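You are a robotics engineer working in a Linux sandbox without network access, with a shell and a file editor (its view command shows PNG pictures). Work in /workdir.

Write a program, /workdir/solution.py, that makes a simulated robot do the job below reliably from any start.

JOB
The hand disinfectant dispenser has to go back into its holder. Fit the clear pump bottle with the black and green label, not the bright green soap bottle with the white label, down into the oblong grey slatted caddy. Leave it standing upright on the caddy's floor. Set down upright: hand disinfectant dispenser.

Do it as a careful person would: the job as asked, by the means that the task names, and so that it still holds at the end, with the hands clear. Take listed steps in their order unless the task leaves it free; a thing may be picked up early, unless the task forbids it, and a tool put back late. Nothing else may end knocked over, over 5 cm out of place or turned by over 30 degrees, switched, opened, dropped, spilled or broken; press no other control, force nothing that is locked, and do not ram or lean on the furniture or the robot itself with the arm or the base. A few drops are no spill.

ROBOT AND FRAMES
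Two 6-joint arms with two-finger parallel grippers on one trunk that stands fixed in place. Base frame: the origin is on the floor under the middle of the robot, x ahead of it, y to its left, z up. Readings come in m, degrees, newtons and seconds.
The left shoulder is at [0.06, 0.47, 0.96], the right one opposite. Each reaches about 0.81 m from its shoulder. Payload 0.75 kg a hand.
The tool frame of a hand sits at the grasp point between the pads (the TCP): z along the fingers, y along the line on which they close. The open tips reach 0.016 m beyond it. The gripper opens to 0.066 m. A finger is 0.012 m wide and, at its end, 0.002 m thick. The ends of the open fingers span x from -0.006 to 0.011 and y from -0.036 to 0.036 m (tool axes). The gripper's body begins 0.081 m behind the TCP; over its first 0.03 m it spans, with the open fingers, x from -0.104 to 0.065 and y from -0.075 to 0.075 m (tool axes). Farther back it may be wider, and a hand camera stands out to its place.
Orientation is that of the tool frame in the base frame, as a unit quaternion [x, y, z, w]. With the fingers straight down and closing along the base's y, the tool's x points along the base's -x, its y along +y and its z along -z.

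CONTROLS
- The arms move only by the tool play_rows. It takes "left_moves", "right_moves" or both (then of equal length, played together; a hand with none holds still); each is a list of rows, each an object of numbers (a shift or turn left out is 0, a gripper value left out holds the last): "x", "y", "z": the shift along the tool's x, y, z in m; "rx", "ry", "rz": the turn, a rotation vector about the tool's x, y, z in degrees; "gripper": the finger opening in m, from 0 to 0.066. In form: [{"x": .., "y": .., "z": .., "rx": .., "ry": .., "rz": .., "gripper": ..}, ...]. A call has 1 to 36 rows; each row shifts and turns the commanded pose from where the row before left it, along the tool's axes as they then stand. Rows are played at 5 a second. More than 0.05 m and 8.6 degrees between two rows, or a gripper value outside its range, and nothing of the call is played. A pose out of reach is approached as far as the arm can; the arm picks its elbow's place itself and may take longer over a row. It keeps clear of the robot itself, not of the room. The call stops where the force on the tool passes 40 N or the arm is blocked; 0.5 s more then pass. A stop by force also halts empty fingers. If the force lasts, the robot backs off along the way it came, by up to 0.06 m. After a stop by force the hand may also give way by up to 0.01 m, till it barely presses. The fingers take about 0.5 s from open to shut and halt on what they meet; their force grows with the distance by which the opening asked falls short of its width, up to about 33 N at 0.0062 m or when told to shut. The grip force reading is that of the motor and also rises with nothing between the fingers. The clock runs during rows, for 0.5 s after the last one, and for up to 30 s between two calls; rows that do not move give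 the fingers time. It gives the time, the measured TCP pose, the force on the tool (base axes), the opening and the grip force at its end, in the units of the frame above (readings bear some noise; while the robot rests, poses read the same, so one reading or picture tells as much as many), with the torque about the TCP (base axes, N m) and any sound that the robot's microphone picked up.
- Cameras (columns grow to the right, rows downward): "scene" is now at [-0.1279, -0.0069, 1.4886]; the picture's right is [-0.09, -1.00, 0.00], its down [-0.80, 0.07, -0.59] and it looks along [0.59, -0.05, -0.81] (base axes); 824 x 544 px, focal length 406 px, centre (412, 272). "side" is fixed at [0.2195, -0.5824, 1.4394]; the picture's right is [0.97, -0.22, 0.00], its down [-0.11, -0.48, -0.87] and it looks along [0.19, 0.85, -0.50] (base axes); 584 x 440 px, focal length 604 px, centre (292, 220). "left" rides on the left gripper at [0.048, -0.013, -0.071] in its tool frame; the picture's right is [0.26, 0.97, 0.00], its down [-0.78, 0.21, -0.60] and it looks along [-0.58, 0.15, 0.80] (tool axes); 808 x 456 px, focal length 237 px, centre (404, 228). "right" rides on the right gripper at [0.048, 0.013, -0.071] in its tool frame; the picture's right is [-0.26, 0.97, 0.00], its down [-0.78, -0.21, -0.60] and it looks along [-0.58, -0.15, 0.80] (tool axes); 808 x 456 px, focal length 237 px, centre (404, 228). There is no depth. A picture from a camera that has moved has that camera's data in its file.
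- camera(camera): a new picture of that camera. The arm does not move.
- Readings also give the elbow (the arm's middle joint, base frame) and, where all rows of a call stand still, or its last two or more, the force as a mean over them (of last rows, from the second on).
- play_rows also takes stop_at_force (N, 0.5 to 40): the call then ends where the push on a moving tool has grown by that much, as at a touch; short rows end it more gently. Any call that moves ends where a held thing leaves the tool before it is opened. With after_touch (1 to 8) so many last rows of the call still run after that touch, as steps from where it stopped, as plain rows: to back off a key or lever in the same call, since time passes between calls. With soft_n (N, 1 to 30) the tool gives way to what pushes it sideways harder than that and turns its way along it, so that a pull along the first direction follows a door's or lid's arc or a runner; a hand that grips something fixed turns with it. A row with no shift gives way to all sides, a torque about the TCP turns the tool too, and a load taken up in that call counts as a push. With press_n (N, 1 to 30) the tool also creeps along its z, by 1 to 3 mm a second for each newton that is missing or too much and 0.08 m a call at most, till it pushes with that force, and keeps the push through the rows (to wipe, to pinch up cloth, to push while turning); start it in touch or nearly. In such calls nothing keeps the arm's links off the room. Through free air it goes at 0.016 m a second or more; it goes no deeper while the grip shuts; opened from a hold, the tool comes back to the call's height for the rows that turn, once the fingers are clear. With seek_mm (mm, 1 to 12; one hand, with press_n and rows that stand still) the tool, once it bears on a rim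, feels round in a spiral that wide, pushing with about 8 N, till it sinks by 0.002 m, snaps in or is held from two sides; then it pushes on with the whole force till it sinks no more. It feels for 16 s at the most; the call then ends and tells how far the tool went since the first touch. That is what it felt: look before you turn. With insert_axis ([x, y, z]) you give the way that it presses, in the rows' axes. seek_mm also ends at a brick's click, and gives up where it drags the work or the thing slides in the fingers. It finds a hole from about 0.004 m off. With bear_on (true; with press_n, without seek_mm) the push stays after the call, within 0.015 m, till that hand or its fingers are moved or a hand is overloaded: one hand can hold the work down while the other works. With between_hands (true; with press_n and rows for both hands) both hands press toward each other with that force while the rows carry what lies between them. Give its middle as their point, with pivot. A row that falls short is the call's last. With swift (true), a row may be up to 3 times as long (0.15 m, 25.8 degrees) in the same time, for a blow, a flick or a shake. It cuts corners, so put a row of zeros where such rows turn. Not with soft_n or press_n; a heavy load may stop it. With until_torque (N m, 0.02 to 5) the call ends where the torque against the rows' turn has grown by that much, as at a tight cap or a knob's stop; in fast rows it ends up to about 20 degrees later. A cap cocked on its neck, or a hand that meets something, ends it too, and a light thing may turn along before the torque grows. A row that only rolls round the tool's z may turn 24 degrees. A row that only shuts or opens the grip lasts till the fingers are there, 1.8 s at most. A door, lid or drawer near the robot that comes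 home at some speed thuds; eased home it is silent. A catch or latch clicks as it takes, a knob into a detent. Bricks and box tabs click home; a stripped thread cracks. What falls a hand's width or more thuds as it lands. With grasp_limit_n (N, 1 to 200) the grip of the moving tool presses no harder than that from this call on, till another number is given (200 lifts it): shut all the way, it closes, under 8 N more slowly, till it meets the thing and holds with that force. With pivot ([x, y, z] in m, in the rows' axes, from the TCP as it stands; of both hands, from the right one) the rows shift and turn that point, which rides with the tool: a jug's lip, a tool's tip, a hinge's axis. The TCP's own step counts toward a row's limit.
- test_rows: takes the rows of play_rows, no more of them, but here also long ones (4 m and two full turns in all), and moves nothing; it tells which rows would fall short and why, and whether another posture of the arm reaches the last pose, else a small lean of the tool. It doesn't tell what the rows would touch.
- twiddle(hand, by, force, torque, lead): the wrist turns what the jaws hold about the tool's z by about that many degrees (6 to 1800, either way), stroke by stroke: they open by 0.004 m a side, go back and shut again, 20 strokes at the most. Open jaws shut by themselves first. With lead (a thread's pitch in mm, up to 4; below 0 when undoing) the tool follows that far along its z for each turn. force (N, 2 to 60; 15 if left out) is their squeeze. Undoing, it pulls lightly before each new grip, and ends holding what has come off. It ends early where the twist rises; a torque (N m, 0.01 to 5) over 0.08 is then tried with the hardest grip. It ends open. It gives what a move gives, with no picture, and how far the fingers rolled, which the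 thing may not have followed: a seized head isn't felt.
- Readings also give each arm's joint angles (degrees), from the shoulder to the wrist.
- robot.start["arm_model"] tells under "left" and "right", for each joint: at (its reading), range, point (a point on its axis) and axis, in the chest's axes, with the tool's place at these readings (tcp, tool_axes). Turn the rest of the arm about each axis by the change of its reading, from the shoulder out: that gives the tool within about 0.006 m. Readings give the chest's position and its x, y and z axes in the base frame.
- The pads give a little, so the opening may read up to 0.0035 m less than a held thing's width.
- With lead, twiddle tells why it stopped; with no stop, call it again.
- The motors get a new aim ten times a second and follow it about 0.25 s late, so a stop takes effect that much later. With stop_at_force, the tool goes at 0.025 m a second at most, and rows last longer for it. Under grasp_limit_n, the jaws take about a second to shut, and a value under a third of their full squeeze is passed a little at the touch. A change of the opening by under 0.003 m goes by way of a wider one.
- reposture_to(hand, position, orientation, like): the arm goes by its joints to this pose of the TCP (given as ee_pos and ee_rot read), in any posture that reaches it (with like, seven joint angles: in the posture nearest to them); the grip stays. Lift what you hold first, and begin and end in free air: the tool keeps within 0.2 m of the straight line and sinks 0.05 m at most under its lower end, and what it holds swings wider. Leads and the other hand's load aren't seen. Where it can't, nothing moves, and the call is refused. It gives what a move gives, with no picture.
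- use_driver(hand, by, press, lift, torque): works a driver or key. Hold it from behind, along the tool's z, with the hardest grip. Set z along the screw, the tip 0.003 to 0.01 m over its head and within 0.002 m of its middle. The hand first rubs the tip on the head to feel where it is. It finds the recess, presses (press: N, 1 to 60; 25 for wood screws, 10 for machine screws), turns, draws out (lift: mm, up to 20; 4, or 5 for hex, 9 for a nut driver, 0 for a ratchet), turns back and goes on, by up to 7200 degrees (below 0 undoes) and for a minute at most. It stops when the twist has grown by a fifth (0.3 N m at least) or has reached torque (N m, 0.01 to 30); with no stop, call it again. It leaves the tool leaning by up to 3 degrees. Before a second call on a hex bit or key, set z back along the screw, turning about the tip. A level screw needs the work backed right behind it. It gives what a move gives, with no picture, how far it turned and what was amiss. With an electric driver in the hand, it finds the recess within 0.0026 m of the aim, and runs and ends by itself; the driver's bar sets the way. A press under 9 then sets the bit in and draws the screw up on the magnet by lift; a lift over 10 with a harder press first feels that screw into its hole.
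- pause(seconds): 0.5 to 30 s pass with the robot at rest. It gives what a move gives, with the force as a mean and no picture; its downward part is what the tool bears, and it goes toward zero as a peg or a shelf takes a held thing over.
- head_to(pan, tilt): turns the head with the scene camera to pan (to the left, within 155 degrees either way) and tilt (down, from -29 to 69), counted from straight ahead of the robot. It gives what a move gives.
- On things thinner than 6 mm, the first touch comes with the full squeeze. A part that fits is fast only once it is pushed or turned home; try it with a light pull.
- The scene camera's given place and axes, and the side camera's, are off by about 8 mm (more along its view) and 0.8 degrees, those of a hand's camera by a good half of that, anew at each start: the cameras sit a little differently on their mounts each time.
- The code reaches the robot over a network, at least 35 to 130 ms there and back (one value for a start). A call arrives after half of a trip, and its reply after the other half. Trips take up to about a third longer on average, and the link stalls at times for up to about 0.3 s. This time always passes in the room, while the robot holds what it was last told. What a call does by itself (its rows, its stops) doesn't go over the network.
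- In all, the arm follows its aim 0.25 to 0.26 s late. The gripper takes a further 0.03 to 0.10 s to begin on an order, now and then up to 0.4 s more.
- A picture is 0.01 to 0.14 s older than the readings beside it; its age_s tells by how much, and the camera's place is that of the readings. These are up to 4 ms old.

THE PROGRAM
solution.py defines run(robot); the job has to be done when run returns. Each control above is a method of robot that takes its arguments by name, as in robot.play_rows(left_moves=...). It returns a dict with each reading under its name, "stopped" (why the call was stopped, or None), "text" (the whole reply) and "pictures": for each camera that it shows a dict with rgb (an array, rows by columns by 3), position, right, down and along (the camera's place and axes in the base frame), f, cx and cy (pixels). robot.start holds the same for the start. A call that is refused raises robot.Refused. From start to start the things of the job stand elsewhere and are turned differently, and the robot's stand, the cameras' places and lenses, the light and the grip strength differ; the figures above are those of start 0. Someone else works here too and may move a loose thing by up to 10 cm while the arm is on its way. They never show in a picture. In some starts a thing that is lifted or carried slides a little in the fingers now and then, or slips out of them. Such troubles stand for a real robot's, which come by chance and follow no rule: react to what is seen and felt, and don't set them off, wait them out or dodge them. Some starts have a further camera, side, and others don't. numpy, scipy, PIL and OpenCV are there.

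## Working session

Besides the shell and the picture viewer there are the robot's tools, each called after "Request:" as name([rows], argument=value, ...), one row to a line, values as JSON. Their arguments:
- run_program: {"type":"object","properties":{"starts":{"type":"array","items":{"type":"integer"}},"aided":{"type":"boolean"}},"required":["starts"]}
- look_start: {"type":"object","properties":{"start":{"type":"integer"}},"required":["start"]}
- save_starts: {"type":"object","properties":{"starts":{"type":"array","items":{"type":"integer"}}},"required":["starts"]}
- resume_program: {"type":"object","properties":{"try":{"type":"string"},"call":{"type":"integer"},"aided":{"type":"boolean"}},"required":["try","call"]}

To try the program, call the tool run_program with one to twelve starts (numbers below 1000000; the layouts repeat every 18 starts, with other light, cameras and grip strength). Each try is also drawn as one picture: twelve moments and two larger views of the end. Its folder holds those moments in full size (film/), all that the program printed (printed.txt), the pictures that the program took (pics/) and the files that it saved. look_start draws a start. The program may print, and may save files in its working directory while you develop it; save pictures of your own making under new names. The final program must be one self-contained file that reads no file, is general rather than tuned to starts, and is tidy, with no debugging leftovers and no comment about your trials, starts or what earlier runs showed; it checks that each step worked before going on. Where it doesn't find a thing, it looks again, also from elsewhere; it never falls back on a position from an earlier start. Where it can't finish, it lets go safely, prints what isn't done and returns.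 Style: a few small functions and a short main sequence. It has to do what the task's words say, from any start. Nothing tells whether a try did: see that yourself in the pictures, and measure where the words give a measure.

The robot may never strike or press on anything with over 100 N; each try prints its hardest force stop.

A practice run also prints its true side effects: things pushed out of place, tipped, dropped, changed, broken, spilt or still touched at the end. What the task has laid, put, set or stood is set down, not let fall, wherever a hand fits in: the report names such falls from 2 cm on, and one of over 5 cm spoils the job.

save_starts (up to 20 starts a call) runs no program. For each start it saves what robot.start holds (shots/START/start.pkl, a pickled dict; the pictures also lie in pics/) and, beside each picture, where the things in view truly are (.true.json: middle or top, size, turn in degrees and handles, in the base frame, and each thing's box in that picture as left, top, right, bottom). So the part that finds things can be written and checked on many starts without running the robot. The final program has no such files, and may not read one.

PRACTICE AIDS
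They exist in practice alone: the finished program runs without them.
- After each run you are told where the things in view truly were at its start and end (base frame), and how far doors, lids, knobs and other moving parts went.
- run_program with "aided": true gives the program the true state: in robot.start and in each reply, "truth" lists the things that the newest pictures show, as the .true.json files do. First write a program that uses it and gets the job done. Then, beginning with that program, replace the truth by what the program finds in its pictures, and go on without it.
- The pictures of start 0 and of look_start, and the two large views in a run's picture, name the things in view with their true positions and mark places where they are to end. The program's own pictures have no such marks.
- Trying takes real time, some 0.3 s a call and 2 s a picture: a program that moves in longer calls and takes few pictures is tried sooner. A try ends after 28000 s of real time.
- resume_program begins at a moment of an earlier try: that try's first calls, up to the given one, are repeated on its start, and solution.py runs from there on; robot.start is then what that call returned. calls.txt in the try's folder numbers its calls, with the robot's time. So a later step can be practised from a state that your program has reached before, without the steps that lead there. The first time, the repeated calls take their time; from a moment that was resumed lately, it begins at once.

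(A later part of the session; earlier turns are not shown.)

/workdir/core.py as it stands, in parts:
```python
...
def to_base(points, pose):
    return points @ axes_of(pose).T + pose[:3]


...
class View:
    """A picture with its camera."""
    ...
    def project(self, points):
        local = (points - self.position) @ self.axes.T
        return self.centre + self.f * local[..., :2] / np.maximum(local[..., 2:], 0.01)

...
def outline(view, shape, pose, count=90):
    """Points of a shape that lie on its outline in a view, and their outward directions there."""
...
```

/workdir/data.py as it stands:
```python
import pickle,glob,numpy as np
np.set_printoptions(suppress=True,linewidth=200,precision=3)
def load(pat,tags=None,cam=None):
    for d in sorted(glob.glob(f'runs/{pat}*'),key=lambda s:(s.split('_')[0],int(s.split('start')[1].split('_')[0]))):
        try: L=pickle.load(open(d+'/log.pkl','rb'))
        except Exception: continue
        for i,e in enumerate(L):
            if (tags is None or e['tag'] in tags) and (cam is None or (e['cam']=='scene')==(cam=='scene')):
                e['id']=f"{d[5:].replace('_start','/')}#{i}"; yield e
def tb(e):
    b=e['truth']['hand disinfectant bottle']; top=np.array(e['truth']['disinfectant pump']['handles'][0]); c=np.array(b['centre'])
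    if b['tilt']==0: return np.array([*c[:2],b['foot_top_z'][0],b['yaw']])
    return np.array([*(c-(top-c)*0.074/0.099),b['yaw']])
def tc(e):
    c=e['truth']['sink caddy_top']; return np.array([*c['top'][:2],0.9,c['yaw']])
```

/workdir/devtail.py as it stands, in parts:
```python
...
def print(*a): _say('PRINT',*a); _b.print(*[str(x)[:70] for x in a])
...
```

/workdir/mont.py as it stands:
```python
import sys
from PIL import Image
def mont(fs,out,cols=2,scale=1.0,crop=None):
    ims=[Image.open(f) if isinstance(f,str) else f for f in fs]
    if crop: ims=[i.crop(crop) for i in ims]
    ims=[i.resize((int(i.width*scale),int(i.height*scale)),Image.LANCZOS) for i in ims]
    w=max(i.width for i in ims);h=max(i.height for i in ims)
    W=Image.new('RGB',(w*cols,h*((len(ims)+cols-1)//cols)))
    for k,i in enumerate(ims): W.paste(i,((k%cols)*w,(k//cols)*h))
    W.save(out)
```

```bash
cd /workdir; cat runs/005_start3/say.txt
```

```text
1 1.1s l park [0.337 0.704 1.153] err [-2. -2.  3.] F [-11.  -9. -11.] w 0.0659
2 2.8s l park [0.329 0.552 1.199] err [-1.  2. -1.] F [ 7.  5. 10.] w 0.0659
3 3.9s r park [ 0.267 -0.112  1.153] err [-2. -2.  3.] F [ -9. -17. -15.] w 0.0659
4 7.0s r park [ 0.326 -0.55   1.194] err [-4.  0. -6.] F [ -7.   3. -11.] w 0.0659
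6   PIC 0 scene survey true [0.537, 0.083, 0.974] 44.0 0 caddy [0.51, -0.13] -90.0
     caddy [ 0.504 -0.145  0.9   89.943  0.     0.   ]
     bottle [ 0.53   0.071  0.9   44.08   0.     0.   ] 0.95
PLAN right 44.08 35.0 [ 0.504 -0.133  0.907] 89.943 1.0
7 13.6s r pick [ 0.445 -0.02   1.127] err [ 1. -4.  1.] F [-17. -21. -16.] w 0.0659
8   PIC 1 right sight_bottle true [0.537, 0.083, 0.974] 44.0 0 caddy [0.51, -0.13] -90.0
     fit 0.72 [ 0.531  0.073  0.898 43.556  0.026  0.883]
9 15.2s r pick [0.471 0.015 1.003] err [ 1.  0. -8.] F [11. 13.  4.] w 0.0659
10   PIC 2 right sight_bottle true [0.537, 0.083, 0.974] 44.0 0 caddy [0.51, -0.13] -90.0
     fit 0.82 [ 0.538  0.073  0.895 42.756  0.23   2.746]
11 16.4s r pick [0.501 0.041 0.992] err [-3. -2.  1.] F [-13. -18.  -2.] w 0.0659
12   PIC 3 right sight_bottle true [0.537, 0.083, 0.974] 44.0 0 caddy [0.51, -0.13] -90.0
     fit 0.8 [ 0.537  0.073  0.897 43.538  0.252  4.15 ]
13 18.3s r pick [0.54  0.077 0.978] err [-2. -0.  2.] F [-21. -25.  -5.] w 0.0659
14 19.8s r pick [0.541 0.078 0.978] err [-2.  0.  2.] F [-15. -18.  -0.] w 0.0475
15 21.6s r carry [0.537 0.072 1.037] err [  1.   2. -32.] F [ -5.  -6. -10.] w 0.0475
16 22.6s r carry [0.539 0.038 1.039] err [  4.   3. -31.] F [24. 24.  4.] w 0.0475
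17 23.9s r carry [ 0.531 -0.004  1.051] err [  4.   3. -19.] F [21. 16.  3.] w 0.0223
PRINT Starting over: the bottle slid in the fingers
18 25.1s r put_back [0.534 0.033 1.066] err [-1. -2. -4.] F [-22. -20. -10.] w 0.022
19 26.1s r lower_to_touch [0.536 0.035 1.063] err [ 1. -1.  3.] F [4. 5. 6.] w 0.022
20 27.1s r lower_to_touch [0.536 0.035 1.05 ] err [ 1. -1. -0.] F [10. 10.  8.] w 0.022
21 28.1s r lower_to_touch [0.538 0.037 1.048] err [3. 2. 9.] F [18. 17. 14.] w 0.022
22 28.9s r let_go [0.537 0.036 1.049] err [2. 1. 4.] F [3. 2. 3.] w 0.022
23 30.3s r let_go [0.536 0.036 1.047] err [1. 1. 2.] F [-13. -12.  -7.] w 0.0659
24 32.0s r let_go [0.536 0.036 0.999] err [1. 1. 7.] F [3. 4. 7.] w 0.0659
25 32.8s r let_go [0.534 0.035 0.997] err [-0. -1. -7.] F [-15. -14.  -5.] w 0.0659
26 34.6s r let_go [ 0.487 -0.027  1.018] err [  1.   3. -16.] F [15. 15.  2.] w 0.0659
27 36.0s r park [ 0.488 -0.028  1.127] err [  3.   2. -23.] F [-2. -1. -9.] w 0.0659
28 39.8s r park [ 0.328 -0.551  1.195] err [-2. -1. -5.] F [ -6.   4. -12.] w 0.0659
30   PIC 4 scene survey true [0.543, 0.051, 0.974] 31.0 0 caddy [0.51, -0.135] -90.0
     caddy [ 0.504 -0.15   0.9   89.118  0.     0.   ]
     bottle [ 0.536  0.039  0.9   30.389  0.     0.   ] 0.97
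PLAN right 30.389 30.0 [ 0.504 -0.138  0.907] 89.118 1.0
31 45.8s r pick [ 0.443 -0.026  1.129] err [ 2. -3.  3.] F [-16. -21. -15.] w 0.0659
32   PIC 5 right sight_bottle true [0.543, 0.051, 0.974] 31.0 0 caddy [0.51, -0.135] -90.0
     fit 0.64 [ 0.536  0.041  0.899 30.27  -0.628  0.688]
33 47.6s r pick [ 0.466 -0.002  1.   ] err [  3.  -1. -11.] F [11. 16.  1.] w 0.0659
34   PIC 6 right sight_bottle true [0.543, 0.051, 0.974] 31.0 0 caddy [0.51, -0.135] -90.0
     fit 0.78 [ 0.543  0.037  0.897 29.179 -0.463  4.072]
35 48.8s r pick [0.502 0.014 0.99 ] err [-3. -3. -1.] F [-12. -15.   0.] w 0.0659
36   PIC 7 right sight_bottle true [0.543, 0.051, 0.974] 31.0 0 caddy [0.51, -0.135] -90.0
     fit 0.63 [ 0.545  0.039  0.898 30.3    0.106  3.84 ]
37 50.6s r pick [0.55  0.042 0.975] err [-1. -1. -1.] F [-14. -20.   0.] w 0.0659
38 52.1s r pick [0.551 0.043 0.976] err [-1.  0. -0.] F [-16. -19.   0.] w 0.0468
39 53.9s r carry [0.554 0.044 1.049] err [  2.   2. -19.] F [-11. -15. -10.] w 0.0468
40 55.1s r carry [ 0.544 -0.     1.04 ] err [  5.   2. -27.] F [20. 19.  2.] w 0.0468
41 56.3s r carry [ 0.532 -0.046  1.045] err [  4.   2. -23.] F [20. 14. -2.] w 0.0468
42 57.5s r carry [ 0.52  -0.091  1.047] err [  4.   1. -21.] F [16.  9. -2.] w 0.0468
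43 58.7s r carry [ 0.504 -0.139  1.062] err [-0. -1. -6.] F [-16.  -4.  -6.] w 0.0468
44   PIC 8 scene centre_over_caddy true [0.503, -0.138, 1.054] 87.0 2 caddy [0.51, -0.135] -90.0
     caddy [ 0.504 -0.15   0.9   90.732  0.     0.   ]
     fit 0.76 [ 0.495 -0.152  0.982 90.29   0.437  1.296]
45 60.1s r centre_over_caddy [ 0.514 -0.127  1.067] err [ 1. -3. -1.] F [-20.  -7.  -7.] w 0.0468
46   PIC 9 scene centre_over_caddy true [0.514, -0.126, 1.059] 89.0 1 caddy [0.51, -0.135] -90.0
     caddy [ 0.504 -0.15   0.9   90.564  0.     0.   ]
     fit 0.72 [ 0.506 -0.14   0.987 90.205  0.78   0.977]
47 61.2s r centre_over_caddy [ 0.512 -0.125  1.065] err [ 2. -3. -2.] F [-6. -3. -2.] w 0.0468
48 62.7s r set_down [ 0.512 -0.124  1.036] err [ 1. -2.  4.] F [4. 1. 5.] w 0.0468
49 63.7s r lower_to_touch [ 0.512 -0.123  1.026] err [ 1. -1.  3.] F [ 3. -0.  4.] w 0.0464
50 64.7s r lower_to_touch [ 0.512 -0.123  1.016] err [ 1. -1.  3.] F [4. 1. 5.] w 0.0464
51 65.7s r lower_to_touch [ 0.512 -0.123  1.007] err [ 1. -1.  4.] F [ 4. -1.  4.] w 0.0464
52 66.6s r lower_to_touch [ 0.511 -0.123  0.997] err [-0. -1.  4.] F [3. 1. 5.] w 0.0464
53 67.6s r lower_to_touch [ 0.512 -0.122  0.991] err [ 1. -0.  8.] F [4. 0. 6.] w 0.0464
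54 68.6s r lower_to_touch [ 0.513 -0.121  0.991] err [ 2.  1. 18.] F [ 2. -1. 11.] w 0.0464
55 69.4s r let_go [ 0.513 -0.121  0.991] err [2. 1. 4.] F [-10.  -2.   1.] w 0.0464
56 71.2s r let_go [ 0.513 -0.121  0.991] err [2. 1. 4.] F [-1.  1. -1.] w 0.0659
57 72.0s r let_go [ 0.512 -0.123  0.989] err [  1.  -1. -10.] F [-9. -3. -6.] w 0.0659
58 74.0s r let_go [ 0.516 -0.208  1.016] err [  5.   0. -13.] F [20.  5. -2.] w 0.0659
59 75.4s r park [ 0.517 -0.209  1.132] err [  5.  -1. -18.] F [-0.  0. -8.] w 0.0659
60 78.8s r park [ 0.332 -0.552  1.192] err [ 2. -2. -8.] F [ 2. -0. -8.] w 0.0659
62   PIC 10 scene survey true [0.512, -0.124, 0.981] 89.0 0 caddy [0.51, -0.135] -90.0
     caddy [ 0.504 -0.15   0.9   90.401  0.     0.   ]
     bottle [ 0.504 -0.137  0.907 90.063  0.     0.   ] 0.94
PRINT The dispenser stands in the caddy.
```

Request:
run_program(starts=[0,2,5,6,7,9,10,11,13,14,17], aided=true)

```text
start 0: the program ran to its end; ended at 52 s after 40 calls; force stops 0; side effects: none; picture: runs/006_start0/film.png
truly, at the start (base frame, m): hand disinfectant bottle middle [0.415, 0.161, 0.974], turned 74.0 degrees; sink caddy top [0.51, -0.03, 0.907], turned -90.0 degrees; disinfectant pump middle [0.418, 0.153, 1.065], slid to -0.0 (shut 0.0, open 0.009); steel wool tuft middle [0.508, -0.094, 0.915], turned -90.0 degrees; sink caddy middle [0.51, -0.03, 0.926], turned -90.0 degrees; drip tray middle [0.51, -0.03, 0.908], turned -90.0 degrees; dish brush middle [0.59, 0.47, 0.92], turned -90.0 degrees
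truly, at the end (base frame, m): hand disinfectant bottle middle [0.5, -0.018, 0.981], turned 90.0 degrees; sink caddy top [0.51, -0.03, 0.907], turned -90.0 degrees; sink plug middle [0.41, -0.55, 0.913], turned -90.0 degrees; dish brush middle [0.59, 0.47, 0.92], turned -90.0 degrees; sink plug middle [0.41, -0.85, 0.913], turned -90.0 degrees; mug middle [0.66, 0.68, 0.947], turned -120.0 degrees
truly, parts that move: disinfectant pump slides from 0 (shut) to 9 (open) mm: -0 at the start, -0 to -0 on the way, -0 at the end; store cupboard drawer slides from 0 (shut) to 595 (open) mm: 0 at the start, 0 to 0 on the way, 0 at the end
The dispenser stands in the caddy.

start 2: the program ran to its end; ended at 49 s after 36 calls; force stops 0; side effects: none; picture: runs/006_start2/film.png
truly, at the start (base frame, m): hand disinfectant bottle middle [0.451, 0.117, 0.974], turned 38.0 degrees; sink caddy top [0.46, -0.08, 0.907], turned -90.0 degrees; disinfectant pump middle [0.449, 0.109, 1.065], slid to -0.0 (shut 0.0, open 0.009); steel wool tuft middle [0.458, -0.145, 0.915], turned -90.0 degrees; sink caddy middle [0.46, -0.08, 0.926], turned -90.0 degrees; drip tray middle [0.46, -0.08, 0.908], turned -90.0 degrees; dish brush middle [0.54, 0.42, 0.92], turned -90.0 degrees; store cupboard drawer middle [0.55, -0.092, 0.777], slid to 0.0 (shut 0.0, open 0.595); dish cloth middle [0.711, 0.119, 0.914], its own corners [[0.672, 0.15, 0.901], [0.628, 0.075, 0.902], [0.794, 0.048, 0.901], [0.803, 0.218, 0.904]], 29% lying open
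truly, at the end (base frame, m): hand disinfectant bottle middle [0.457, -0.07, 0.981], turned 87.0 degrees; sink caddy top [0.46, -0.08, 0.907], turned -90.0 degrees; sink plug middle [0.36, -0.6, 0.913], turned -90.0 degrees; dish brush middle [0.54, 0.42, 0.92], turned -90.0 degrees; mug middle [0.61, 0.63, 0.947], turned -120.0 degrees; teaspoon middle [0.57, 0.79, 0.907], turned -80.0 degrees
truly, parts that move: disinfectant pump slides from 0 (shut) to 9 (open) mm: -0 at the start, -0 to -0 on the way, -0 at the end; store cupboard drawer slides from 0 (shut) to 595 (open) mm: 0 at the start, 0 to 0 on the way, 0 at the end
The dispenser stands in the caddy.

start 5: the program ran to its end; ended at 53 s after 40 calls; force stops 0; side effects: none; picture: runs/006_start5/film.png
truly, at the start (base frame, m): hand disinfectant bottle middle [0.321, 0.233, 0.974], turned -4.0 degrees; sink caddy top [0.46, -0.08, 0.907], turned -90.0 degrees; disinfectant pump middle [0.314, 0.229, 1.065], slid to -0.0 (shut 0.0, open 0.009); sink caddy middle [0.46, -0.08, 0.926], turned -90.0 degrees; drip tray middle [0.46, -0.08, 0.908], turned -90.0 degrees; steel wool tuft middle [0.458, -0.144, 0.915], turned -90.0 degrees; dish brush middle [0.54, 0.42, 0.92], turned -90.0 degrees; store cupboard drawer middle [0.55, -0.092, 0.777], slid to 0.0 (shut 0.0, open 0.595); dish cloth middle [0.711, 0.119, 0.914], its own corners [[0.672, 0.15, 0.901], [0.628, 0.075, 0.902], [0.794, 0.048, 0.901], [0.803, 0.218, 0.904]], 29% lying open
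truly, at the end (base frame, m): hand disinfectant bottle middle [0.445, -0.053, 0.981], turned -78.0 degrees; sink caddy top [0.459, -0.08, 0.907], turned -90.0 degrees; sink plug middle [0.36, -0.6, 0.913], turned -90.0 degrees; dish brush middle [0.54, 0.42, 0.92], turned -90.0 degrees; mug middle [0.61, 0.63, 0.947], turned -120.0 degrees; teaspoon middle [0.57, 0.79, 0.907], turned -80.0 degrees
truly, parts that move: disinfectant pump slides from 0 (shut) to 9 (open) mm: -0 at the start, -0 to -0 on the way, -0 at the end; store cupboard drawer slides from 0 (shut) to 595 (open) mm: 0 at the start, 0 to 0 on the way, 0 at the end; pan cupboard drawer slides from 0 (shut) to 595 (open) mm: 0 at the start, 0 to 0 on the way, 0 at the end
The dispenser stands in the caddy.

start 6: the program ran to its end; ended at 85 s after 61 calls; force stops 0; side effects: none; picture: runs/006_start6/film.png
truly, at the start (base frame, m): hand disinfectant bottle middle [0.29, 0.157, 0.974], turned -70.0 degrees; sink caddy top [0.46, -0.08, 0.907], turned -90.0 degrees; disinfectant pump middle [0.283, 0.162, 1.065], slid to -0.0 (shut 0.0, open 0.009); sink caddy middle [0.46, -0.08, 0.926], turned -90.0 degrees; steel wool tuft middle [0.458, -0.145, 0.915], turned -90.0 degrees; drip tray middle [0.46, -0.08, 0.908], turned -90.0 degrees; dish brush middle [0.54, 0.42, 0.92], turned -90.0 degrees; store cupboard drawer middle [0.55, -0.092, 0.777], slid to 0.0 (shut 0.0, open 0.595); dish cloth middle [0.711, 0.119, 0.914], its own corners [[0.672, 0.15, 0.901], [0.628, 0.075, 0.902], [0.794, 0.048, 0.901], [0.803, 0.218, 0.904]], 29% lying open
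truly, at the end (base frame, m): hand disinfectant bottle middle [0.465, -0.068, 0.981], turned -91.0 degrees; sink caddy top [0.46, -0.08, 0.907], turned -90.0 degrees; sink plug middle [0.36, -0.6, 0.913], turned -90.0 degrees; dish brush middle [0.54, 0.42, 0.92], turned -90.0 degrees; mug middle [0.61, 0.63, 0.947], turned -120.0 degrees; teaspoon middle [0.57, 0.79, 0.907], turned -80.0 degrees
truly, parts that move: disinfectant pump slides from 0 (shut) to 9 (open) mm: -0 at the start, -0 to -0 on the way, -0 at the end; store cupboard drawer slides from 0 (shut) to 595 (open) mm: 0 at the start, 0 to 0 on the way, 0 at the end
Starting over: the bottle is not where it was seen
Starting over: the bottle is not where it was seen
The dispenser stands in the caddy.

start 7: the program ran to its end; ended at 46 s after 37 calls; force stops 0; side effects: none; picture: runs/006_start7/film.png
truly, at the start (base frame, m): hand disinfectant bottle middle [0.508, 0.291, 0.974], turned 30.0 degrees; sink caddy top [0.51, -0.03, 0.907], turned -90.0 degrees; disinfectant pump middle [0.504, 0.283, 1.065], slid to -0.0 (shut 0.0, open 0.009); steel wool tuft middle [0.508, -0.094, 0.915], turned -90.0 degrees; sink caddy middle [0.51, -0.03, 0.926], turned -90.0 degrees; drip tray middle [0.51, -0.03, 0.908], turned -90.0 degrees
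truly, at the end (base frame, m): hand disinfectant bottle middle [0.514, -0.007, 0.981], turned -74.0 degrees; sink caddy top [0.51, -0.03, 0.907], turned -90.0 degrees; sink plug middle [0.41, -0.55, 0.913], turned -90.0 degrees; dish brush middle [0.59, 0.47, 0.92], turned -90.0 degrees; sink plug middle [0.41, -0.85, 0.913], turned -90.0 degrees; mug middle [0.66, 0.68, 0.947], turned -120.0 degrees
truly, parts that move: disinfectant pump slides from 0 (shut) to 9 (open) mm: -0 at the start, -0 to -0 on the way, -0 at the end; store cupboard drawer slides from 0 (shut) to 595 (open) mm: 0 at the start, 0 to 0 on the way, 0 at the end; pan cupboard drawer slides from 0 (shut) to 595 (open) mm: 0 at the start, 0 to 0 on the way, 0 at the end
The dispenser stands in the caddy.

start 9: the program ran to its end; ended at 49 s after 39 calls; force stops 0; side effects: none; picture: runs/006_start9/film.png
truly, at the start (base frame, m): hand disinfectant bottle middle [0.365, 0.072, 0.974], turned -172.0 degrees; sink caddy top [0.46, -0.13, 0.907], turned -90.0 degrees; disinfectant pump middle [0.371, 0.078, 1.065], slid to -0.0 (shut 0.0, open 0.009); steel wool tuft middle [0.458, -0.195, 0.915], turned -90.0 degrees; sink caddy middle [0.46, -0.13, 0.926], turned -90.0 degrees; drip tray middle [0.46, -0.13, 0.908], turned -90.0 degrees; dish brush middle [0.54, 0.37, 0.92], turned -90.0 degrees; store cupboard drawer middle [0.55, -0.142, 0.777], slid to 0.0 (shut 0.0, open 0.595)
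truly, at the end (base frame, m): hand disinfectant bottle middle [0.452, -0.119, 0.981], turned -97.0 degrees; sink caddy top [0.46, -0.13, 0.907], turned -90.0 degrees; sink plug middle [0.36, -0.65, 0.913], turned -90.0 degrees; mug middle [0.61, 0.58, 0.947], turned -120.0 degrees; dish brush middle [0.54, 0.37, 0.92], turned -90.0 degrees; teaspoon middle [0.57, 0.74, 0.907], turned -80.0 degrees; rubber glove middle [0.657, -0.415, 0.924]
truly, parts that move: disinfectant pump slides from 0 (shut) to 9 (open) mm: -0 at the start, -0 to -0 on the way, -0 at the end; store cupboard drawer slides from 0 (shut) to 595 (open) mm: 0 at the start, 0 to 0 on the way, 0 at the end
The dispenser stands in the caddy.

start 10: the program ran to its end; ended at 47 s after 39 calls; force stops 0; side effects: none; picture: runs/006_start10/film.png
truly, at the start (base frame, m): hand disinfectant bottle middle [0.432, 0.161, 0.974], turned 121.0 degrees; sink caddy top [0.46, -0.08, 0.907], turned -90.0 degrees; sink caddy middle [0.46, -0.08, 0.926], turned -90.0 degrees; drip tray middle [0.46, -0.08, 0.908], turned -90.0 degrees; steel wool tuft middle [0.458, -0.145, 0.915], turned -90.0 degrees; disinfectant pump middle [0.44, 0.157, 1.065], slid to -0.0 (shut 0.0, open 0.009); teaspoon middle [0.57, 0.79, 0.907], turned -80.0 degrees; mug middle [0.61, 0.63, 0.947], turned -120.0 degrees; store cupboard drawer middle [0.55, -0.092, 0.777], slid to 0.0 (shut 0.0, open 0.595); measuring jug middle [0.615, 1.0, 0.972], turned -70.0 degrees; tumbler middle [0.71, 0.82, 0.946], turned -90.0 degrees
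truly, at the end (base frame, m): hand disinfectant bottle middle [0.446, -0.059, 0.981], turned 107.0 degrees; sink caddy top [0.459, -0.08, 0.907], turned -89.0 degrees; sink plug middle [0.36, -0.6, 0.913], turned -90.0 degrees; dish brush middle [0.54, 0.42, 0.92], turned -90.0 degrees; mug middle [0.61, 0.63, 0.947], turned -120.0 degrees; teaspoon middle [0.57, 0.79, 0.907], turned -80.0 degrees
truly, parts that move: disinfectant pump slides from 0 (shut) to 9 (open) mm: -0 at the start, -0 to -0 on the way, -0 at the end; store cupboard drawer slides from 0 (shut) to 595 (open) mm: 0 at the start, 0 to 0 on the way, 0 at the end; pan cupboard drawer slides from 0 (shut) to 595 (open) mm: 0 at the start, 0 to 0 on the way, 0 at the end
The dispenser stands in the caddy.

start 11: the program ran to its end; ended at 51 s after 42 calls; force stops 0; side effects: none; picture: runs/006_start11/film.png
truly, at the start (base frame, m): hand disinfectant bottle middle [0.361, 0.139, 0.974], turned -122.0 degrees; sink caddy top [0.51, -0.13, 0.907], turned -90.0 degrees; disinfectant pump middle [0.36, 0.148, 1.065], slid to -0.0 (shut 0.0, open 0.009); sink caddy middle [0.51, -0.13, 0.926], turned -90.0 degrees; drip tray middle [0.51, -0.13, 0.908], turned -90.0 degrees; steel wool tuft middle [0.508, -0.195, 0.915], turned -90.0 degrees; dish brush middle [0.59, 0.37, 0.92], turned -90.0 degrees
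truly, at the end (base frame, m): hand disinfectant bottle middle [0.494, -0.111, 0.981], turned -88.0 degrees; sink caddy top [0.509, -0.13, 0.907], turned -90.0 degrees; sink plug middle [0.41, -0.65, 0.913], turned -90.0 degrees; mug middle [0.66, 0.58, 0.947], turned -120.0 degrees; dish brush middle [0.59, 0.37, 0.92], turned -90.0 degrees; teaspoon middle [0.62, 0.74, 0.907], turned -80.0 degrees
truly, parts that move: disinfectant pump slides from 0 (shut) to 9 (open) mm: -0 at the start, -0 to -0 on the way, -0 at the end; store cupboard drawer slides from 0 (shut) to 595 (open) mm: 0 at the start, 0 to 0 on the way, 0 at the end; pan cupboard drawer slides from 0 (shut) to 595 (open) mm: 0 at the start, 0 to 0 on the way, 0 at the end
The dispenser stands in the caddy.

start 13: the program ran to its end; ended at 46 s after 36 calls; force stops 0; side effects: none; picture: runs/006_start13/film.png
truly, at the start (base frame, m): hand disinfectant bottle middle [0.391, 0.121, 0.974], turned 34.0 degrees; sink caddy top [0.46, -0.08, 0.907], turned -90.0 degrees; disinfectant pump middle [0.388, 0.113, 1.065], slid to -0.0 (shut 0.0, open 0.009); steel wool tuft middle [0.458, -0.145, 0.915], turned -90.0 degrees; sink caddy middle [0.46, -0.08, 0.926], turned -90.0 degrees; drip tray middle [0.46, -0.08, 0.908], turned -90.0 degrees; teaspoon middle [0.57, 0.79, 0.907], turned -80.0 degrees; mug middle [0.61, 0.63, 0.947], turned -120.0 degrees; measuring jug middle [0.615, 1.0, 0.972], turned -70.0 degrees; tumbler middle [0.71, 0.82, 0.946], turned -90.0 degrees; store cupboard drawer middle [0.55, -0.092, 0.777], slid to 0.0 (shut 0.0, open 0.595); dish brush middle [0.54, 0.42, 0.92], turned -90.0 degrees; pan cupboard drawer middle [0.55, 0.516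, 0.777], slid to 0.0 (shut 0.0, open 0.595)
truly, at the end (base frame, m): hand disinfectant bottle middle [0.459, -0.066, 0.981], turned 91.0 degrees; sink caddy top [0.46, -0.08, 0.907], turned -90.0 degrees; sink plug middle [0.36, -0.6, 0.913], turned -90.0 degrees; dish brush middle [0.54, 0.42, 0.92], turned -90.0 degrees; mug middle [0.61, 0.63, 0.947], turned -120.0 degrees; teaspoon middle [0.57, 0.79, 0.907], turned -80.0 degrees
truly, parts that move: disinfectant pump slides from 0 (shut) to 9 (open) mm: -0 at the start, -0 to -0 on the way, -0 at the end; store cupboard drawer slides from 0 (shut) to 595 (open) mm: 0 at the start, 0 to 0 on the way, 0 at the end; pan cupboard drawer slides from 0 (shut) to 595 (open) mm: 0 at the start, 0 to 0 on the way, 0 at the end
The dispenser stands in the caddy.

start 14: the program ran to its end; ended at 49 s after 40 calls; force stops 0; side effects: none; picture: runs/006_start14/film.png
truly, at the start (base frame, m): hand disinfectant bottle middle [0.307, 0.243, 0.974], turned 4.0 degrees; sink caddy top [0.46, -0.08, 0.907], turned -90.0 degrees; disinfectant pump middle [0.3, 0.237, 1.065], slid to -0.0 (shut 0.0, open 0.009); sink caddy middle [0.46, -0.08, 0.926], turned -90.0 degrees; drip tray middle [0.46, -0.08, 0.908], turned -90.0 degrees; steel wool tuft middle [0.458, -0.145, 0.915], turned -90.0 degrees; dish brush middle [0.54, 0.42, 0.92], turned -90.0 degrees; store cupboard drawer middle [0.55, -0.092, 0.777], slid to 0.0 (shut 0.0, open 0.595); dish cloth middle [0.711, 0.119, 0.914], its own corners [[0.672, 0.15, 0.901], [0.628, 0.075, 0.902], [0.794, 0.048, 0.901], [0.803, 0.218, 0.904]], 29% lying open
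truly, at the end (base frame, m): hand disinfectant bottle middle [0.445, -0.055, 0.981], turned -83.0 degrees; sink caddy top [0.46, -0.08, 0.907], turned -90.0 degrees; sink plug middle [0.36, -0.6, 0.913], turned -90.0 degrees; dish brush middle [0.54, 0.42, 0.92], turned -90.0 degrees; mug middle [0.61, 0.63, 0.947], turned -120.0 degrees; teaspoon middle [0.57, 0.79, 0.907], turned -80.0 degrees
truly, parts that move: disinfectant pump slides from 0 (shut) to 9 (open) mm: -0 at the start, -0 to -0 on the way, -0 at the end; store cupboard drawer slides from 0 (shut) to 595 (open) mm: 0 at the start, 0 to 0 on the way, 0 at the end; pan cupboard drawer slides from 0 (shut) to 595 (open) mm: 0 at the start, 0 to 0 on the way, 0 at the end
The dispenser stands in the caddy.

start 17: the program ran to its end; ended at 83 s after 65 calls; force stops 0; side effects: none; picture: runs/006_start17/film.png
truly, at the start (base frame, m): hand disinfectant bottle middle [0.406, 0.194, 0.974], turned -80.0 degrees; sink caddy top [0.46, -0.18, 0.907], turned -90.0 degrees; sink caddy middle [0.46, -0.18, 0.926], turned -90.0 degrees; drip tray middle [0.46, -0.18, 0.908], turned -90.0 degrees; steel wool tuft middle [0.458, -0.245, 0.915], turned -90.0 degrees; teaspoon middle [0.57, 0.69, 0.907], turned -80.0 degrees; disinfectant pump middle [0.4, 0.2, 1.065], slid to -0.0 (shut 0.0, open 0.009); measuring jug middle [0.615, 0.9, 0.972], turned -70.0 degrees; mug middle [0.61, 0.53, 0.947], turned -120.0 degrees; tumbler middle [0.71, 0.72, 0.946], turned -90.0 degrees; kitchen scale tare button middle [0.549, 1.035, 0.919], slid to -0.0 (shut 0.0, open 0.002); store cupboard drawer middle [0.55, -0.192, 0.777], slid to 0.0 (shut 0.0, open 0.595)
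truly, at the end (base frame, m): hand disinfectant bottle middle [0.451, -0.166, 0.981], turned -92.0 degrees; sink caddy top [0.46, -0.18, 0.907], turned -90.0 degrees; sink plug middle [0.36, -0.7, 0.913], turned -90.0 degrees; mug middle [0.61, 0.53, 0.947], turned -120.0 degrees; teaspoon middle [0.57, 0.69, 0.907], turned -80.0 degrees; rubber glove middle [0.657, -0.465, 0.924]; disinfectant pump middle [0.446, -0.159, 1.072], slid to -0.0 (shut 0.0, open 0.009); dish brush middle [0.54, 0.32, 0.92], turned -90.0 degrees; steel wool tuft middle [0.458, -0.244, 0.915], turned -90.0 degrees
truly, parts that move: disinfectant pump slides from 0 (shut) to 9 (open) mm: -0 at the start, -0 to -0 on the way, -0 at the end; kitchen scale tare button slides from 0 (shut) to 2 (open) mm: -0 at the start, -0 to -0 on the way, -0 at the end; store cupboard drawer slides from 0 (shut) to 595 (open) mm: 0 at the start, 0 to 0 on the way, 0 at the end; pan cupboard drawer slides from 0 (shut) to 595 (open) mm: 0 at the start, 0 to 0 on the way, 0 at the end
The dispenser stands in the caddy.
```

```bash
cd /workdir; for s in 0 5 10 11 14 7; do echo == $s; grep -E "PLAN" runs/006_start$s/say.txt; sed -n '/centre_over_caddy true/,/let_go/p' runs/006_start$s/say.txt | grep -v "^     caddy" | cut -c1-130; done
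```

```text
== 0
PLAN right 75.931 30.0 [ 0.517 -0.032  0.907] 87.458 1.0
21   PIC 4 scene centre_over_caddy true [0.519, -0.033, 1.049] 90.0 2 caddy [0.51, -0.03] -90.0
     fit 0.74 [ 0.534 -0.045  0.968 89.491  1.281  0.433]
22 31.3s r centre_over_caddy [ 0.503 -0.018  1.047] err [  4.   1. -23.] F [26. 14.  1.] w 0.0474
23   PIC 5 scene centre_over_caddy true [0.506, -0.02, 1.046] 91.0 1 caddy [0.51, -0.03] -90.0
     fit 0.75 [ 0.521 -0.031  0.965 89.963  1.239 -0.014]
24 32.6s r centre_over_caddy [ 0.5   -0.019  1.047] err [  4.   0. -22.] F [26. 15.  2.] w 0.0474
25 34.0s r set_down [ 0.497 -0.02   1.023] err [  2.  -1. -12.] F [18. 10.  1.] w 0.0474
26 35.0s r lower_to_touch [ 0.496 -0.02   1.018] err [ 1. -1. -6.] F [12.  7.  2.] w 0.0474
27 36.1s r lower_to_touch [ 0.496 -0.02   1.013] err [ 1. -1. -1.] F [9. 4. 4.] w 0.0474
28 37.1s r lower_to_touch [ 0.496 -0.02   1.008] err [ 0. -1.  4.] F [6. 2. 5.] w 0.0474
29 38.2s r lower_to_touch [ 0.495 -0.021  1.   ] err [-0. -1.  5.] F [5. 1. 5.] w 0.0474
30 39.3s r lower_to_touch [ 0.496 -0.02   0.988] err [ 0. -0.  4.] F [5. 3. 4.] w 0.0474
31 40.4s r lower_to_touch [ 0.496 -0.019  0.982] err [ 0. -0.  7.] F [5. 1. 5.] w 0.0474
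32 41.4s r lower_to_touch [ 0.496 -0.018  0.981] err [ 0.  1. 17.] F [ 6.  2. 10.] w 0.0474
33 42.2s r let_go [ 0.496 -0.018  0.981] err [0. 1. 4.] F [-7. -4.  2.] w 0.0473
== 5
PLAN left -2.472 30.0 [ 0.467 -0.066  0.907] -81.528 1.0
21   PIC 4 scene centre_over_caddy true [0.468, -0.065, 1.071] -80.0 2 caddy [0.46, -0.08] -90.0
     fit 0.69 [  0.49   -0.079   0.984 278.297  -2.596   0.223]
22 30.3s l centre_over_caddy [ 0.447 -0.057  1.04 ] err [  5.  -3. -29.] F [ 21. -18.   0.] w 0.0473
23   PIC 5 scene centre_over_caddy true [0.45, -0.055, 1.044] -80.0 2 caddy [0.46, -0.08] -90.0
     fit 0.73 [  0.47   -0.067   0.959 278.207  -2.523   0.838]
24 31.7s l centre_over_caddy [ 0.443 -0.055  1.041] err [  5.  -2. -29.] F [ 21. -18.   1.] w 0.0473
25 33.2s l set_down [ 0.44  -0.053  1.018] err [  2.  -0. -17.] F [ 15. -11.   1.] w 0.0473
26 34.2s l lower_to_touch [ 0.44  -0.053  1.014] err [  2.  -0. -11.] F [ 8. -6.  0.] w 0.0473
27 35.2s l lower_to_touch [ 0.439 -0.053  1.01 ] err [ 1.  0. -5.] F [ 7. -6.  3.] w 0.0473
28 36.2s l lower_to_touch [ 0.439 -0.052  1.005] err [1. 1. 1.] F [ 4. -2.  4.] w 0.0473
29 37.3s l lower_to_touch [ 0.438 -0.052  0.998] err [0. 1. 4.] F [ 2. -1.  4.] w 0.0473
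30 38.3s l lower_to_touch [ 0.438 -0.052  0.989] err [0. 1. 4.] F [ 4. -2.  5.] w 0.0473
31 39.4s l lower_to_touch [ 0.439 -0.053  0.982] err [ 1. -0.  7.] F [ 3. -0.  6.] w 0.0473
32 40.4s l lower_to_touch [ 0.44  -0.054  0.981] err [ 1. -2. 16.] F [ 3. -1. 10.] w 0.0473
33 41.3s l let_go [ 0.44  -0.053  0.98 ] err [ 2. -1.  4.] F [ 1. -0.  2.] w 0.0473
== 10
PLAN left -58.957 30.0 [ 0.484 -0.063  0.907] -74.978 1.0
20   PIC 4 scene centre_over_caddy true [0.481, -0.068, 1.05] 106.0 0 caddy [0.46, -0.08] -90.0
     fit 0.62 [  0.515  -0.076   0.969 104.644   0.915  -0.277]
21 26.2s l centre_over_caddy [ 0.458 -0.051  1.018] err [  6.   0. -43.] F [ 21. -18.  -1.] w 0.0473
22   PIC 5 scene centre_over_caddy true [0.452, -0.059, 1.025] 106.0 2 caddy [0.46, -0.08] -90.0
     fit 0.75 [  0.483  -0.065   0.945 104.394   1.301  -0.951]
23 27.3s l centre_over_caddy [ 0.457 -0.051  1.019] err [  5.  -0. -42.] F [ 18. -16.  -3.] w 0.0473
24 28.7s l set_down [ 0.454 -0.049  0.999] err [  3.   2. -27.] F [ 12. -11.   0.] w 0.0473
25 29.7s l lower_to_touch [ 0.454 -0.05   0.996] err [  3.   1. -20.] F [ 8. -6.  2.] w 0.0473
26 30.6s l lower_to_touch [ 0.453 -0.049  0.991] err [  2.   1. -15.] F [ 7. -4.  3.] w 0.0473
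27 31.6s l lower_to_touch [ 0.452 -0.049  0.985] err [  1.   1. -10.] F [ 2. -1.  4.] w 0.0473
28 32.6s l lower_to_touch [ 0.452 -0.049  0.975] err [  1.   2. -11.] F [ 3. -1.  5.] w 0.0473
29 33.5s l lower_to_touch [ 0.452 -0.05   0.973] err [ 1.  1. -3.] F [ 5. -5.  8.] w 0.0473
30 34.5s l lower_to_touch [ 0.453 -0.05   0.973] err [1. 1. 7.] F [ 3. -2. 12.] w 0.0473
31 35.5s l lower_to_touch [ 0.454 -0.051  0.973] err [ 2. -0. 17.] F [ 4. -2. 16.] w 0.0473
32 36.2s l let_go [ 0.454 -0.051  0.973] err [2. 0. 4.] F [-5.  2.  7.] w 0.0473
== 11
PLAN right 62.822 35.0 [ 0.505 -0.126  0.907] 89.763 1.0
23   PIC 5 scene centre_over_caddy true [0.507, -0.135, 1.074] -88.0 5 caddy [0.51, -0.13] -90.0
     fit 0.78 [  0.521  -0.139   0.985 268.691  -2.237   1.991]
24 31.6s r centre_over_caddy [ 0.494 -0.113  1.05 ] err [  4.  -0. -20.] F [21.  8.  0.] w 0.047
25   PIC 6 scene centre_over_caddy true [0.497, -0.122, 1.057] -88.0 5 caddy [0.51, -0.13] -90.0
     fit 0.78 [  0.509  -0.126   0.968 269.172  -3.003   1.626]
26 32.8s r centre_over_caddy [ 0.49  -0.112  1.049] err [  5.  -0. -21.] F [22.  9.  0.] w 0.047
27 34.2s r set_down [ 0.487 -0.114  1.023] err [  2.  -2. -11.] F [14.  5.  0.] w 0.047
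28 35.2s r lower_to_touch [ 0.487 -0.114  1.019] err [ 2. -1. -6.] F [9. 4. 2.] w 0.047
29 36.1s r lower_to_touch [ 0.486 -0.114  1.011] err [ 1. -2. -3.] F [7. 2. 3.] w 0.047
30 37.1s r lower_to_touch [ 0.486 -0.114  1.008] err [ 1. -2.  3.] F [3. 0. 4.] w 0.047
31 38.0s r lower_to_touch [ 0.485 -0.114  0.997] err [ 0. -2.  2.] F [ 3. -0.  5.] w 0.047
32 39.0s r lower_to_touch [ 0.486 -0.114  0.987] err [ 0. -2.  2.] F [3. 1. 4.] w 0.047
33 40.0s r lower_to_touch [ 0.486 -0.113  0.978] err [ 0. -1.  4.] F [ 2. -0.  4.] w 0.047
34 40.9s r lower_to_touch [ 0.485 -0.112  0.974] err [-0.  0.  9.] F [ 3. -0.  7.] w 0.047
35 41.7s r let_go [ 0.485 -0.112  0.974] err [-0.  0.  4.] F [-5. -3.  2.] w 0.047
== 14
PLAN left 6.956 35.0 [ 0.449 -0.057  0.907] -84.864 1.0
21   PIC 4 scene centre_over_caddy true [0.449, -0.043, 1.07] -85.0 7 caddy [0.46, -0.08] -90.0
     fit 0.71 [  0.455  -0.049   0.982 276.491  -0.704  -1.996]
22 28.8s l centre_over_caddy [ 0.443 -0.063  1.066] err [ 1.  2. -6.] F [-6.  8. -3.] w 0.0458
23   PIC 5 scene centre_over_caddy true [0.444, -0.051, 1.07] -84.0 7 caddy [0.46, -0.08] -90.0
     fit 0.7 [  0.45   -0.058   0.982 276.087  -0.454  -2.176]
24 30.1s l centre_over_caddy [ 0.442 -0.064  1.063] err [ 3.  0. -9.] F [ 11. -10.   5.] w 0.0458
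25 31.4s l set_down [ 0.441 -0.064  1.031] err [ 2.  1. -6.] F [ 9. -8.  4.] w 0.0458
26 32.4s l lower_to_touch [ 0.441 -0.064  1.026] err [ 2.  1. -2.] F [-2.  2.  1.] w 0.0458
27 33.3s l lower_to_touch [ 0.441 -0.063  1.02 ] err [2. 1. 3.] F [ 5. -3.  6.] w 0.0458
28 34.3s l lower_to_touch [ 0.441 -0.064  1.01 ] err [2. 1. 2.] F [ 4. -4.  5.] w 0.0458
29 35.2s l lower_to_touch [ 0.441 -0.063  1.   ] err [2. 1. 3.] F [ 5. -4.  4.] w 0.0458
30 36.2s l lower_to_touch [ 0.441 -0.063  0.989] err [2. 1. 2.] F [ 4. -3.  4.] w 0.0458
31 37.2s l lower_to_touch [ 0.441 -0.064  0.981] err [2. 1. 3.] F [ 4. -4.  6.] w 0.0458
32 38.1s l lower_to_touch [ 0.441 -0.066  0.98 ] err [ 2. -1. 12.] F [ 6. -6.  8.] w 0.0458
33 38.9s l let_go [ 0.44  -0.064  0.977] err [1. 0. 1.] F [-10.   8.   1.] w 0.046
== 7
PLAN left 30.622 30.0 [ 0.529 -0.013  0.907] -74.712 1.0
20   PIC 4 scene centre_over_caddy true [0.522, -0.023, 1.053] -72.0 5 caddy [0.51, -0.03] -90.0
     fit 0.72 [  0.54   -0.025   0.984 -73.992   1.718   1.354]
21 28.4s l centre_over_caddy [ 0.52  -0.005  1.04 ] err [  3.  -4. -30.] F [ 24. -17.   0.] w 0.0474
22   PIC 5 scene centre_over_caddy true [0.513, -0.015, 1.027] -73.0 5 caddy [0.51, -0.03] -90.0
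     fit 0.83 [  0.529  -0.015   0.958 -73.612   3.503   2.07 ]
23 29.5s l centre_over_caddy [ 0.519 -0.003  1.04 ] err [  3.  -4. -30.] F [ 24. -17.   0.] w 0.0474
24 30.9s l set_down [ 0.517 -0.001  1.015] err [  2.  -2. -20.] F [ 16. -10.  -1.] w 0.0474
25 31.8s l lower_to_touch [ 0.517 -0.     1.01 ] err [  1.  -1. -15.] F [13. -8.  0.] w 0.0474
26 32.8s l lower_to_touch [0.516 0.    1.005] err [  1.  -1. -10.] F [10. -7.  0.] w 0.0474
27 33.8s l lower_to_touch [0.517 0.    1.003] err [ 1. -1. -2.] F [ 5. -3.  3.] w 0.0474
28 34.7s l lower_to_touch [0.515 0.    0.998] err [-0. -1.  3.] F [ 2. -1.  4.] w 0.0474
29 35.7s l lower_to_touch [ 0.516 -0.     0.997] err [ 1. -2. 12.] F [ 6. -3.  9.] w 0.0474
30 36.4s l let_go [0.517 0.    0.996] err [ 1. -1.  4.] F [ 0. -1.  4.] w 0.0474
```

```bash
cd /workdir; sed -n '5,48p' runs/006_start6/say.txt | cut -c1-130
```

```text
6   PIC 0 scene survey true [0.29, 0.157, 0.974] -70.0 0 caddy [0.46, -0.08] -90.0
     caddy [ 0.464 -0.095  0.9   90.175  0.     0.   ]
     bottle [  0.288   0.147   0.9   291.025   0.      0.   ] 0.99
PLAN right 111.025 30.0 [ 0.464 -0.083  0.907] 90.175 1.0
7 15.3s r pick [0.309 0.028 1.13 ] err [ 2. -1.  4.] F [ -9. -12.  -7.] w 0.0659
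8   PIC 1 right sight_bottle true [0.29, 0.157, 0.974] -70.0 0 caddy [0.46, -0.08] -90.0
     fit 0.82 [  0.301   0.147   0.894 290.546   2.615   0.129]
9 16.9s r pick [0.329 0.066 1.018] err [ 1. -0.  7.] F [3. 4. 6.] w 0.0659
10   PIC 2 right sight_bottle true [0.29, 0.157, 0.974] -70.0 0 caddy [0.46, -0.08] -90.0
     fit 0.45 [  0.29    0.151   0.89  291.672   1.477  -2.172]
PRINT Starting over: the bottle is not where it was seen
11 18.0s r let_go [0.329 0.066 1.018] err [1. 0. 7.] F [2. 4. 6.] w 0.0659
12 18.8s r let_go [0.328 0.066 1.02 ] err [-0. -1. -3.] F [-12. -12.  -6.] w 0.0659
13 20.6s r let_go [ 0.361 -0.005  1.041] err [  5.   4. -12.] F [16. 15.  2.] w 0.0659
14 21.8s r park [ 0.358 -0.006  1.146] err [ 2.  2. -4.] F [-12. -10. -10.] w 0.0659
15 25.6s r park [ 0.328 -0.551  1.194] err [-2. -1. -6.] F [ -6.   3. -13.] w 0.0659
17   PIC 3 scene survey true [0.29, 0.157, 0.974] -70.0 0 caddy [0.46, -0.08] -90.0
     caddy [ 0.464 -0.095  0.9   89.864  0.     0.   ]
     bottle [  0.288   0.147   0.9   290.995   0.      0.   ] 0.99
PLAN right 110.995 30.0 [ 0.464 -0.083  0.907] 89.864 1.0
18 32.3s r pick [0.307 0.029 1.13 ] err [ 1. -1.  4.] F [-15. -23. -15.] w 0.0659
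19   PIC 4 right sight_bottle true [0.29, 0.157, 0.974] -70.0 0 caddy [0.46, -0.08] -90.0
     fit 0.84 [  0.301   0.147   0.894 291.419   2.168  -0.418]
20 33.9s r pick [0.329 0.07  1.02 ] err [-1.  3.  9.] F [2. 3. 6.] w 0.0659
21   PIC 5 right sight_bottle true [0.29, 0.157, 0.974] -70.0 0 caddy [0.46, -0.08] -90.0
     fit 0.44 [  0.29    0.151   0.891 291.701   1.257  -1.935]
PRINT Starting over: the bottle is not where it was seen
22 35.0s r let_go [0.329 0.071 1.018] err [-0.  3.  7.] F [4. 4. 6.] w 0.0659
23 35.8s r let_go [0.329 0.07  1.02 ] err [-1.  2. -3.] F [-11. -12.  -6.] w 0.0659
24 37.6s r let_go [ 0.363 -0.002  1.041] err [  4.   5. -12.] F [15. 16.  2.] w 0.0659
25 38.8s r park [ 0.36  -0.007  1.143] err [ 1. -1. -7.] F [-8. -7. -9.] w 0.0659
26 42.9s r park [ 0.328 -0.551  1.193] err [-2. -1. -7.] F [ -6.   5. -11.] w 0.0659
28   PIC 6 scene survey true [0.29, 0.157, 0.974] -70.0 0 caddy [0.46, -0.08] -90.0
     caddy [ 0.464 -0.095  0.9   90.114  0.     0.   ]
     bottle [  0.288   0.147   0.9   291.405   0.      0.   ] 0.99
PLAN right 111.405 30.0 [ 0.464 -0.083  0.907] 90.114 1.0
29 49.3s r pick [0.31  0.029 1.129] err [ 3. -0.  4.] F [-15. -22. -15.] w 0.0659
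30   PIC 7 right sight_bottle true [0.29, 0.157, 0.974] -70.0 0 caddy [0.46, -0.08] -90.0
     fit 0.85 [  0.301   0.147   0.894 291.464   2.164  -0.146]
31 50.9s r pick [0.332 0.067 1.019] err [ 2. -0.  8.] F [3. 3. 6.] w 0.0659
32   PIC 8 right sight_bottle true [0.29, 0.157, 0.974] -70.0 0 caddy [0.46, -0.08] -90.0
     fit 0.54 [  0.29    0.151   0.89  291.502   1.18   -1.46 ]
33 52.2s r pick [0.307 0.105 0.994] err [ 2. -2.  3.] F [-12. -17.  -1.] w 0.0659
34   PIC 9 right sight_bottle true [0.29, 0.157, 0.974] -70.0 0 caddy [0.46, -0.08] -90.0
```

```bash
cd /workdir; cat > ov.py <<'E'
import numpy as np,cv2,pickle,importlib,sys
from PIL import Image
import core as C
from mont import mont
def draw(e,fits=None,up=1):
    v=C.View(e['pic']); im=cv2.resize(np.asarray(e['pic']['rgb'],np.uint8),None,fx=up,fy=up,interpolation=cv2.INTER_CUBIC).copy()
    F=fits if fits is not None else e.get('fits',[])
    for kind in ('bottle','caddy'):
        c=[f for f in F if f[0]==kind]
        if not c: continue
        f=max(c,key=lambda f:f[1]); v.position=f[3]
        if len(f)>4: v.axes=f[4]
        p,n=C.outline(v,C.BOTTLE if kind=='bottle' else C.CADDY,f[2])
        for q in v.project(C.to_base(p,f[2])): cv2.circle(im,tuple(int(round((x+.5)*up-.5)) for x in q),1,(255,0,0) if kind=='bottle' else (0,0,255),-1)
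    return Image.fromarray(im)
def L(r): return pickle.load(open(f'runs/{r}/log.pkl','rb'))
E
python -c "
from ov import *
l=L('006_start6'); m=L('006_start17')
mont([draw(l[2]),draw(l[9]),draw(l[0]),draw(m[0])],'pics/a.png',2,0.9)
from data import *
for e in load('00[56]',['sight_bottle']): print(e['id'],[round(f[1],2) for f in e['fits'] if f[0]=='bottle'],end='; ')
"
```

```text
005/3#1 [np.float32(0.72)]; 005/3#2 [np.float32(0.82)]; 005/3#3 [np.float32(0.8)]; 005/3#5 [np.float32(0.64)]; 005/3#6 [np.float32(0.78)]; 005/3#7 [np.float32(0.63)]; 006/0#1 [np.float32(0.87)]; 006/0#2 [np.float32(0.93)]; 006/0#3 [np.float32(0.92)]; 006/2#1 [np.float32(0.77)]; 006/2#2 [np.float32(0.89)]; 006/2#3 [np.float32(0.81)]; 006/5#1 [np.float32(0.61)]; 006/5#2 [np.float32(0.81)]; 006/5#3 [np.float32(0.62)]; 006/6#1 [np.float32(0.82)]; 006/6#2 [np.float32(0.45)]; 006/6#4 [np.float32(0.84)]; 006/6#5 [np.float32(0.44)]; 006/6#7 [np.float32(0.85)]; 006/6#8 [np.float32(0.54)]; 006/6#9 [np.float32(0.62)]; 006/7#1 [np.float32(0.57)]; 006/7#2 [np.float32(0.83)]; 006/7#3 [np.float32(0.77)]; 006/9#1 [np.float32(0.89)]; 006/9#2 [np.float32(0.82)]; 006/9#3 [np.float32(0.75)]; 006/10#1 [np.float32(0.81)]; 006/10#2 [np.float32(0.73)]; 006/10#3 [np.float32(0.64)]; 006/11#1 [np.float32(0.9)]; 006/11#2 [np.float32(0.86)]; 006/11#3 [np.float32(0.95)]; 006/11#4 [np.float32(0.95)]; 006/13#1 [np.float32(0.76)]; 006/13#2 [np.float32(0.86)]; 006/13#3 [np.float32(0.79)]; 006/14#1 [np.float32(0.67)]; 006/14#2 [np.float32(0.79)]; 006/14#3 [np.float32(0.69)]; 006/17#1 [np.float32(0.76)]; 006/17#2 [np.float32(0.9)]; 006/17#3 [np.float32(0.85)]; 006/17#5 [np.float32(0.92)]; 006/17#6 [np.float32(0.97)]; 006/17#7 [np.float32(0.94)]; 
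```

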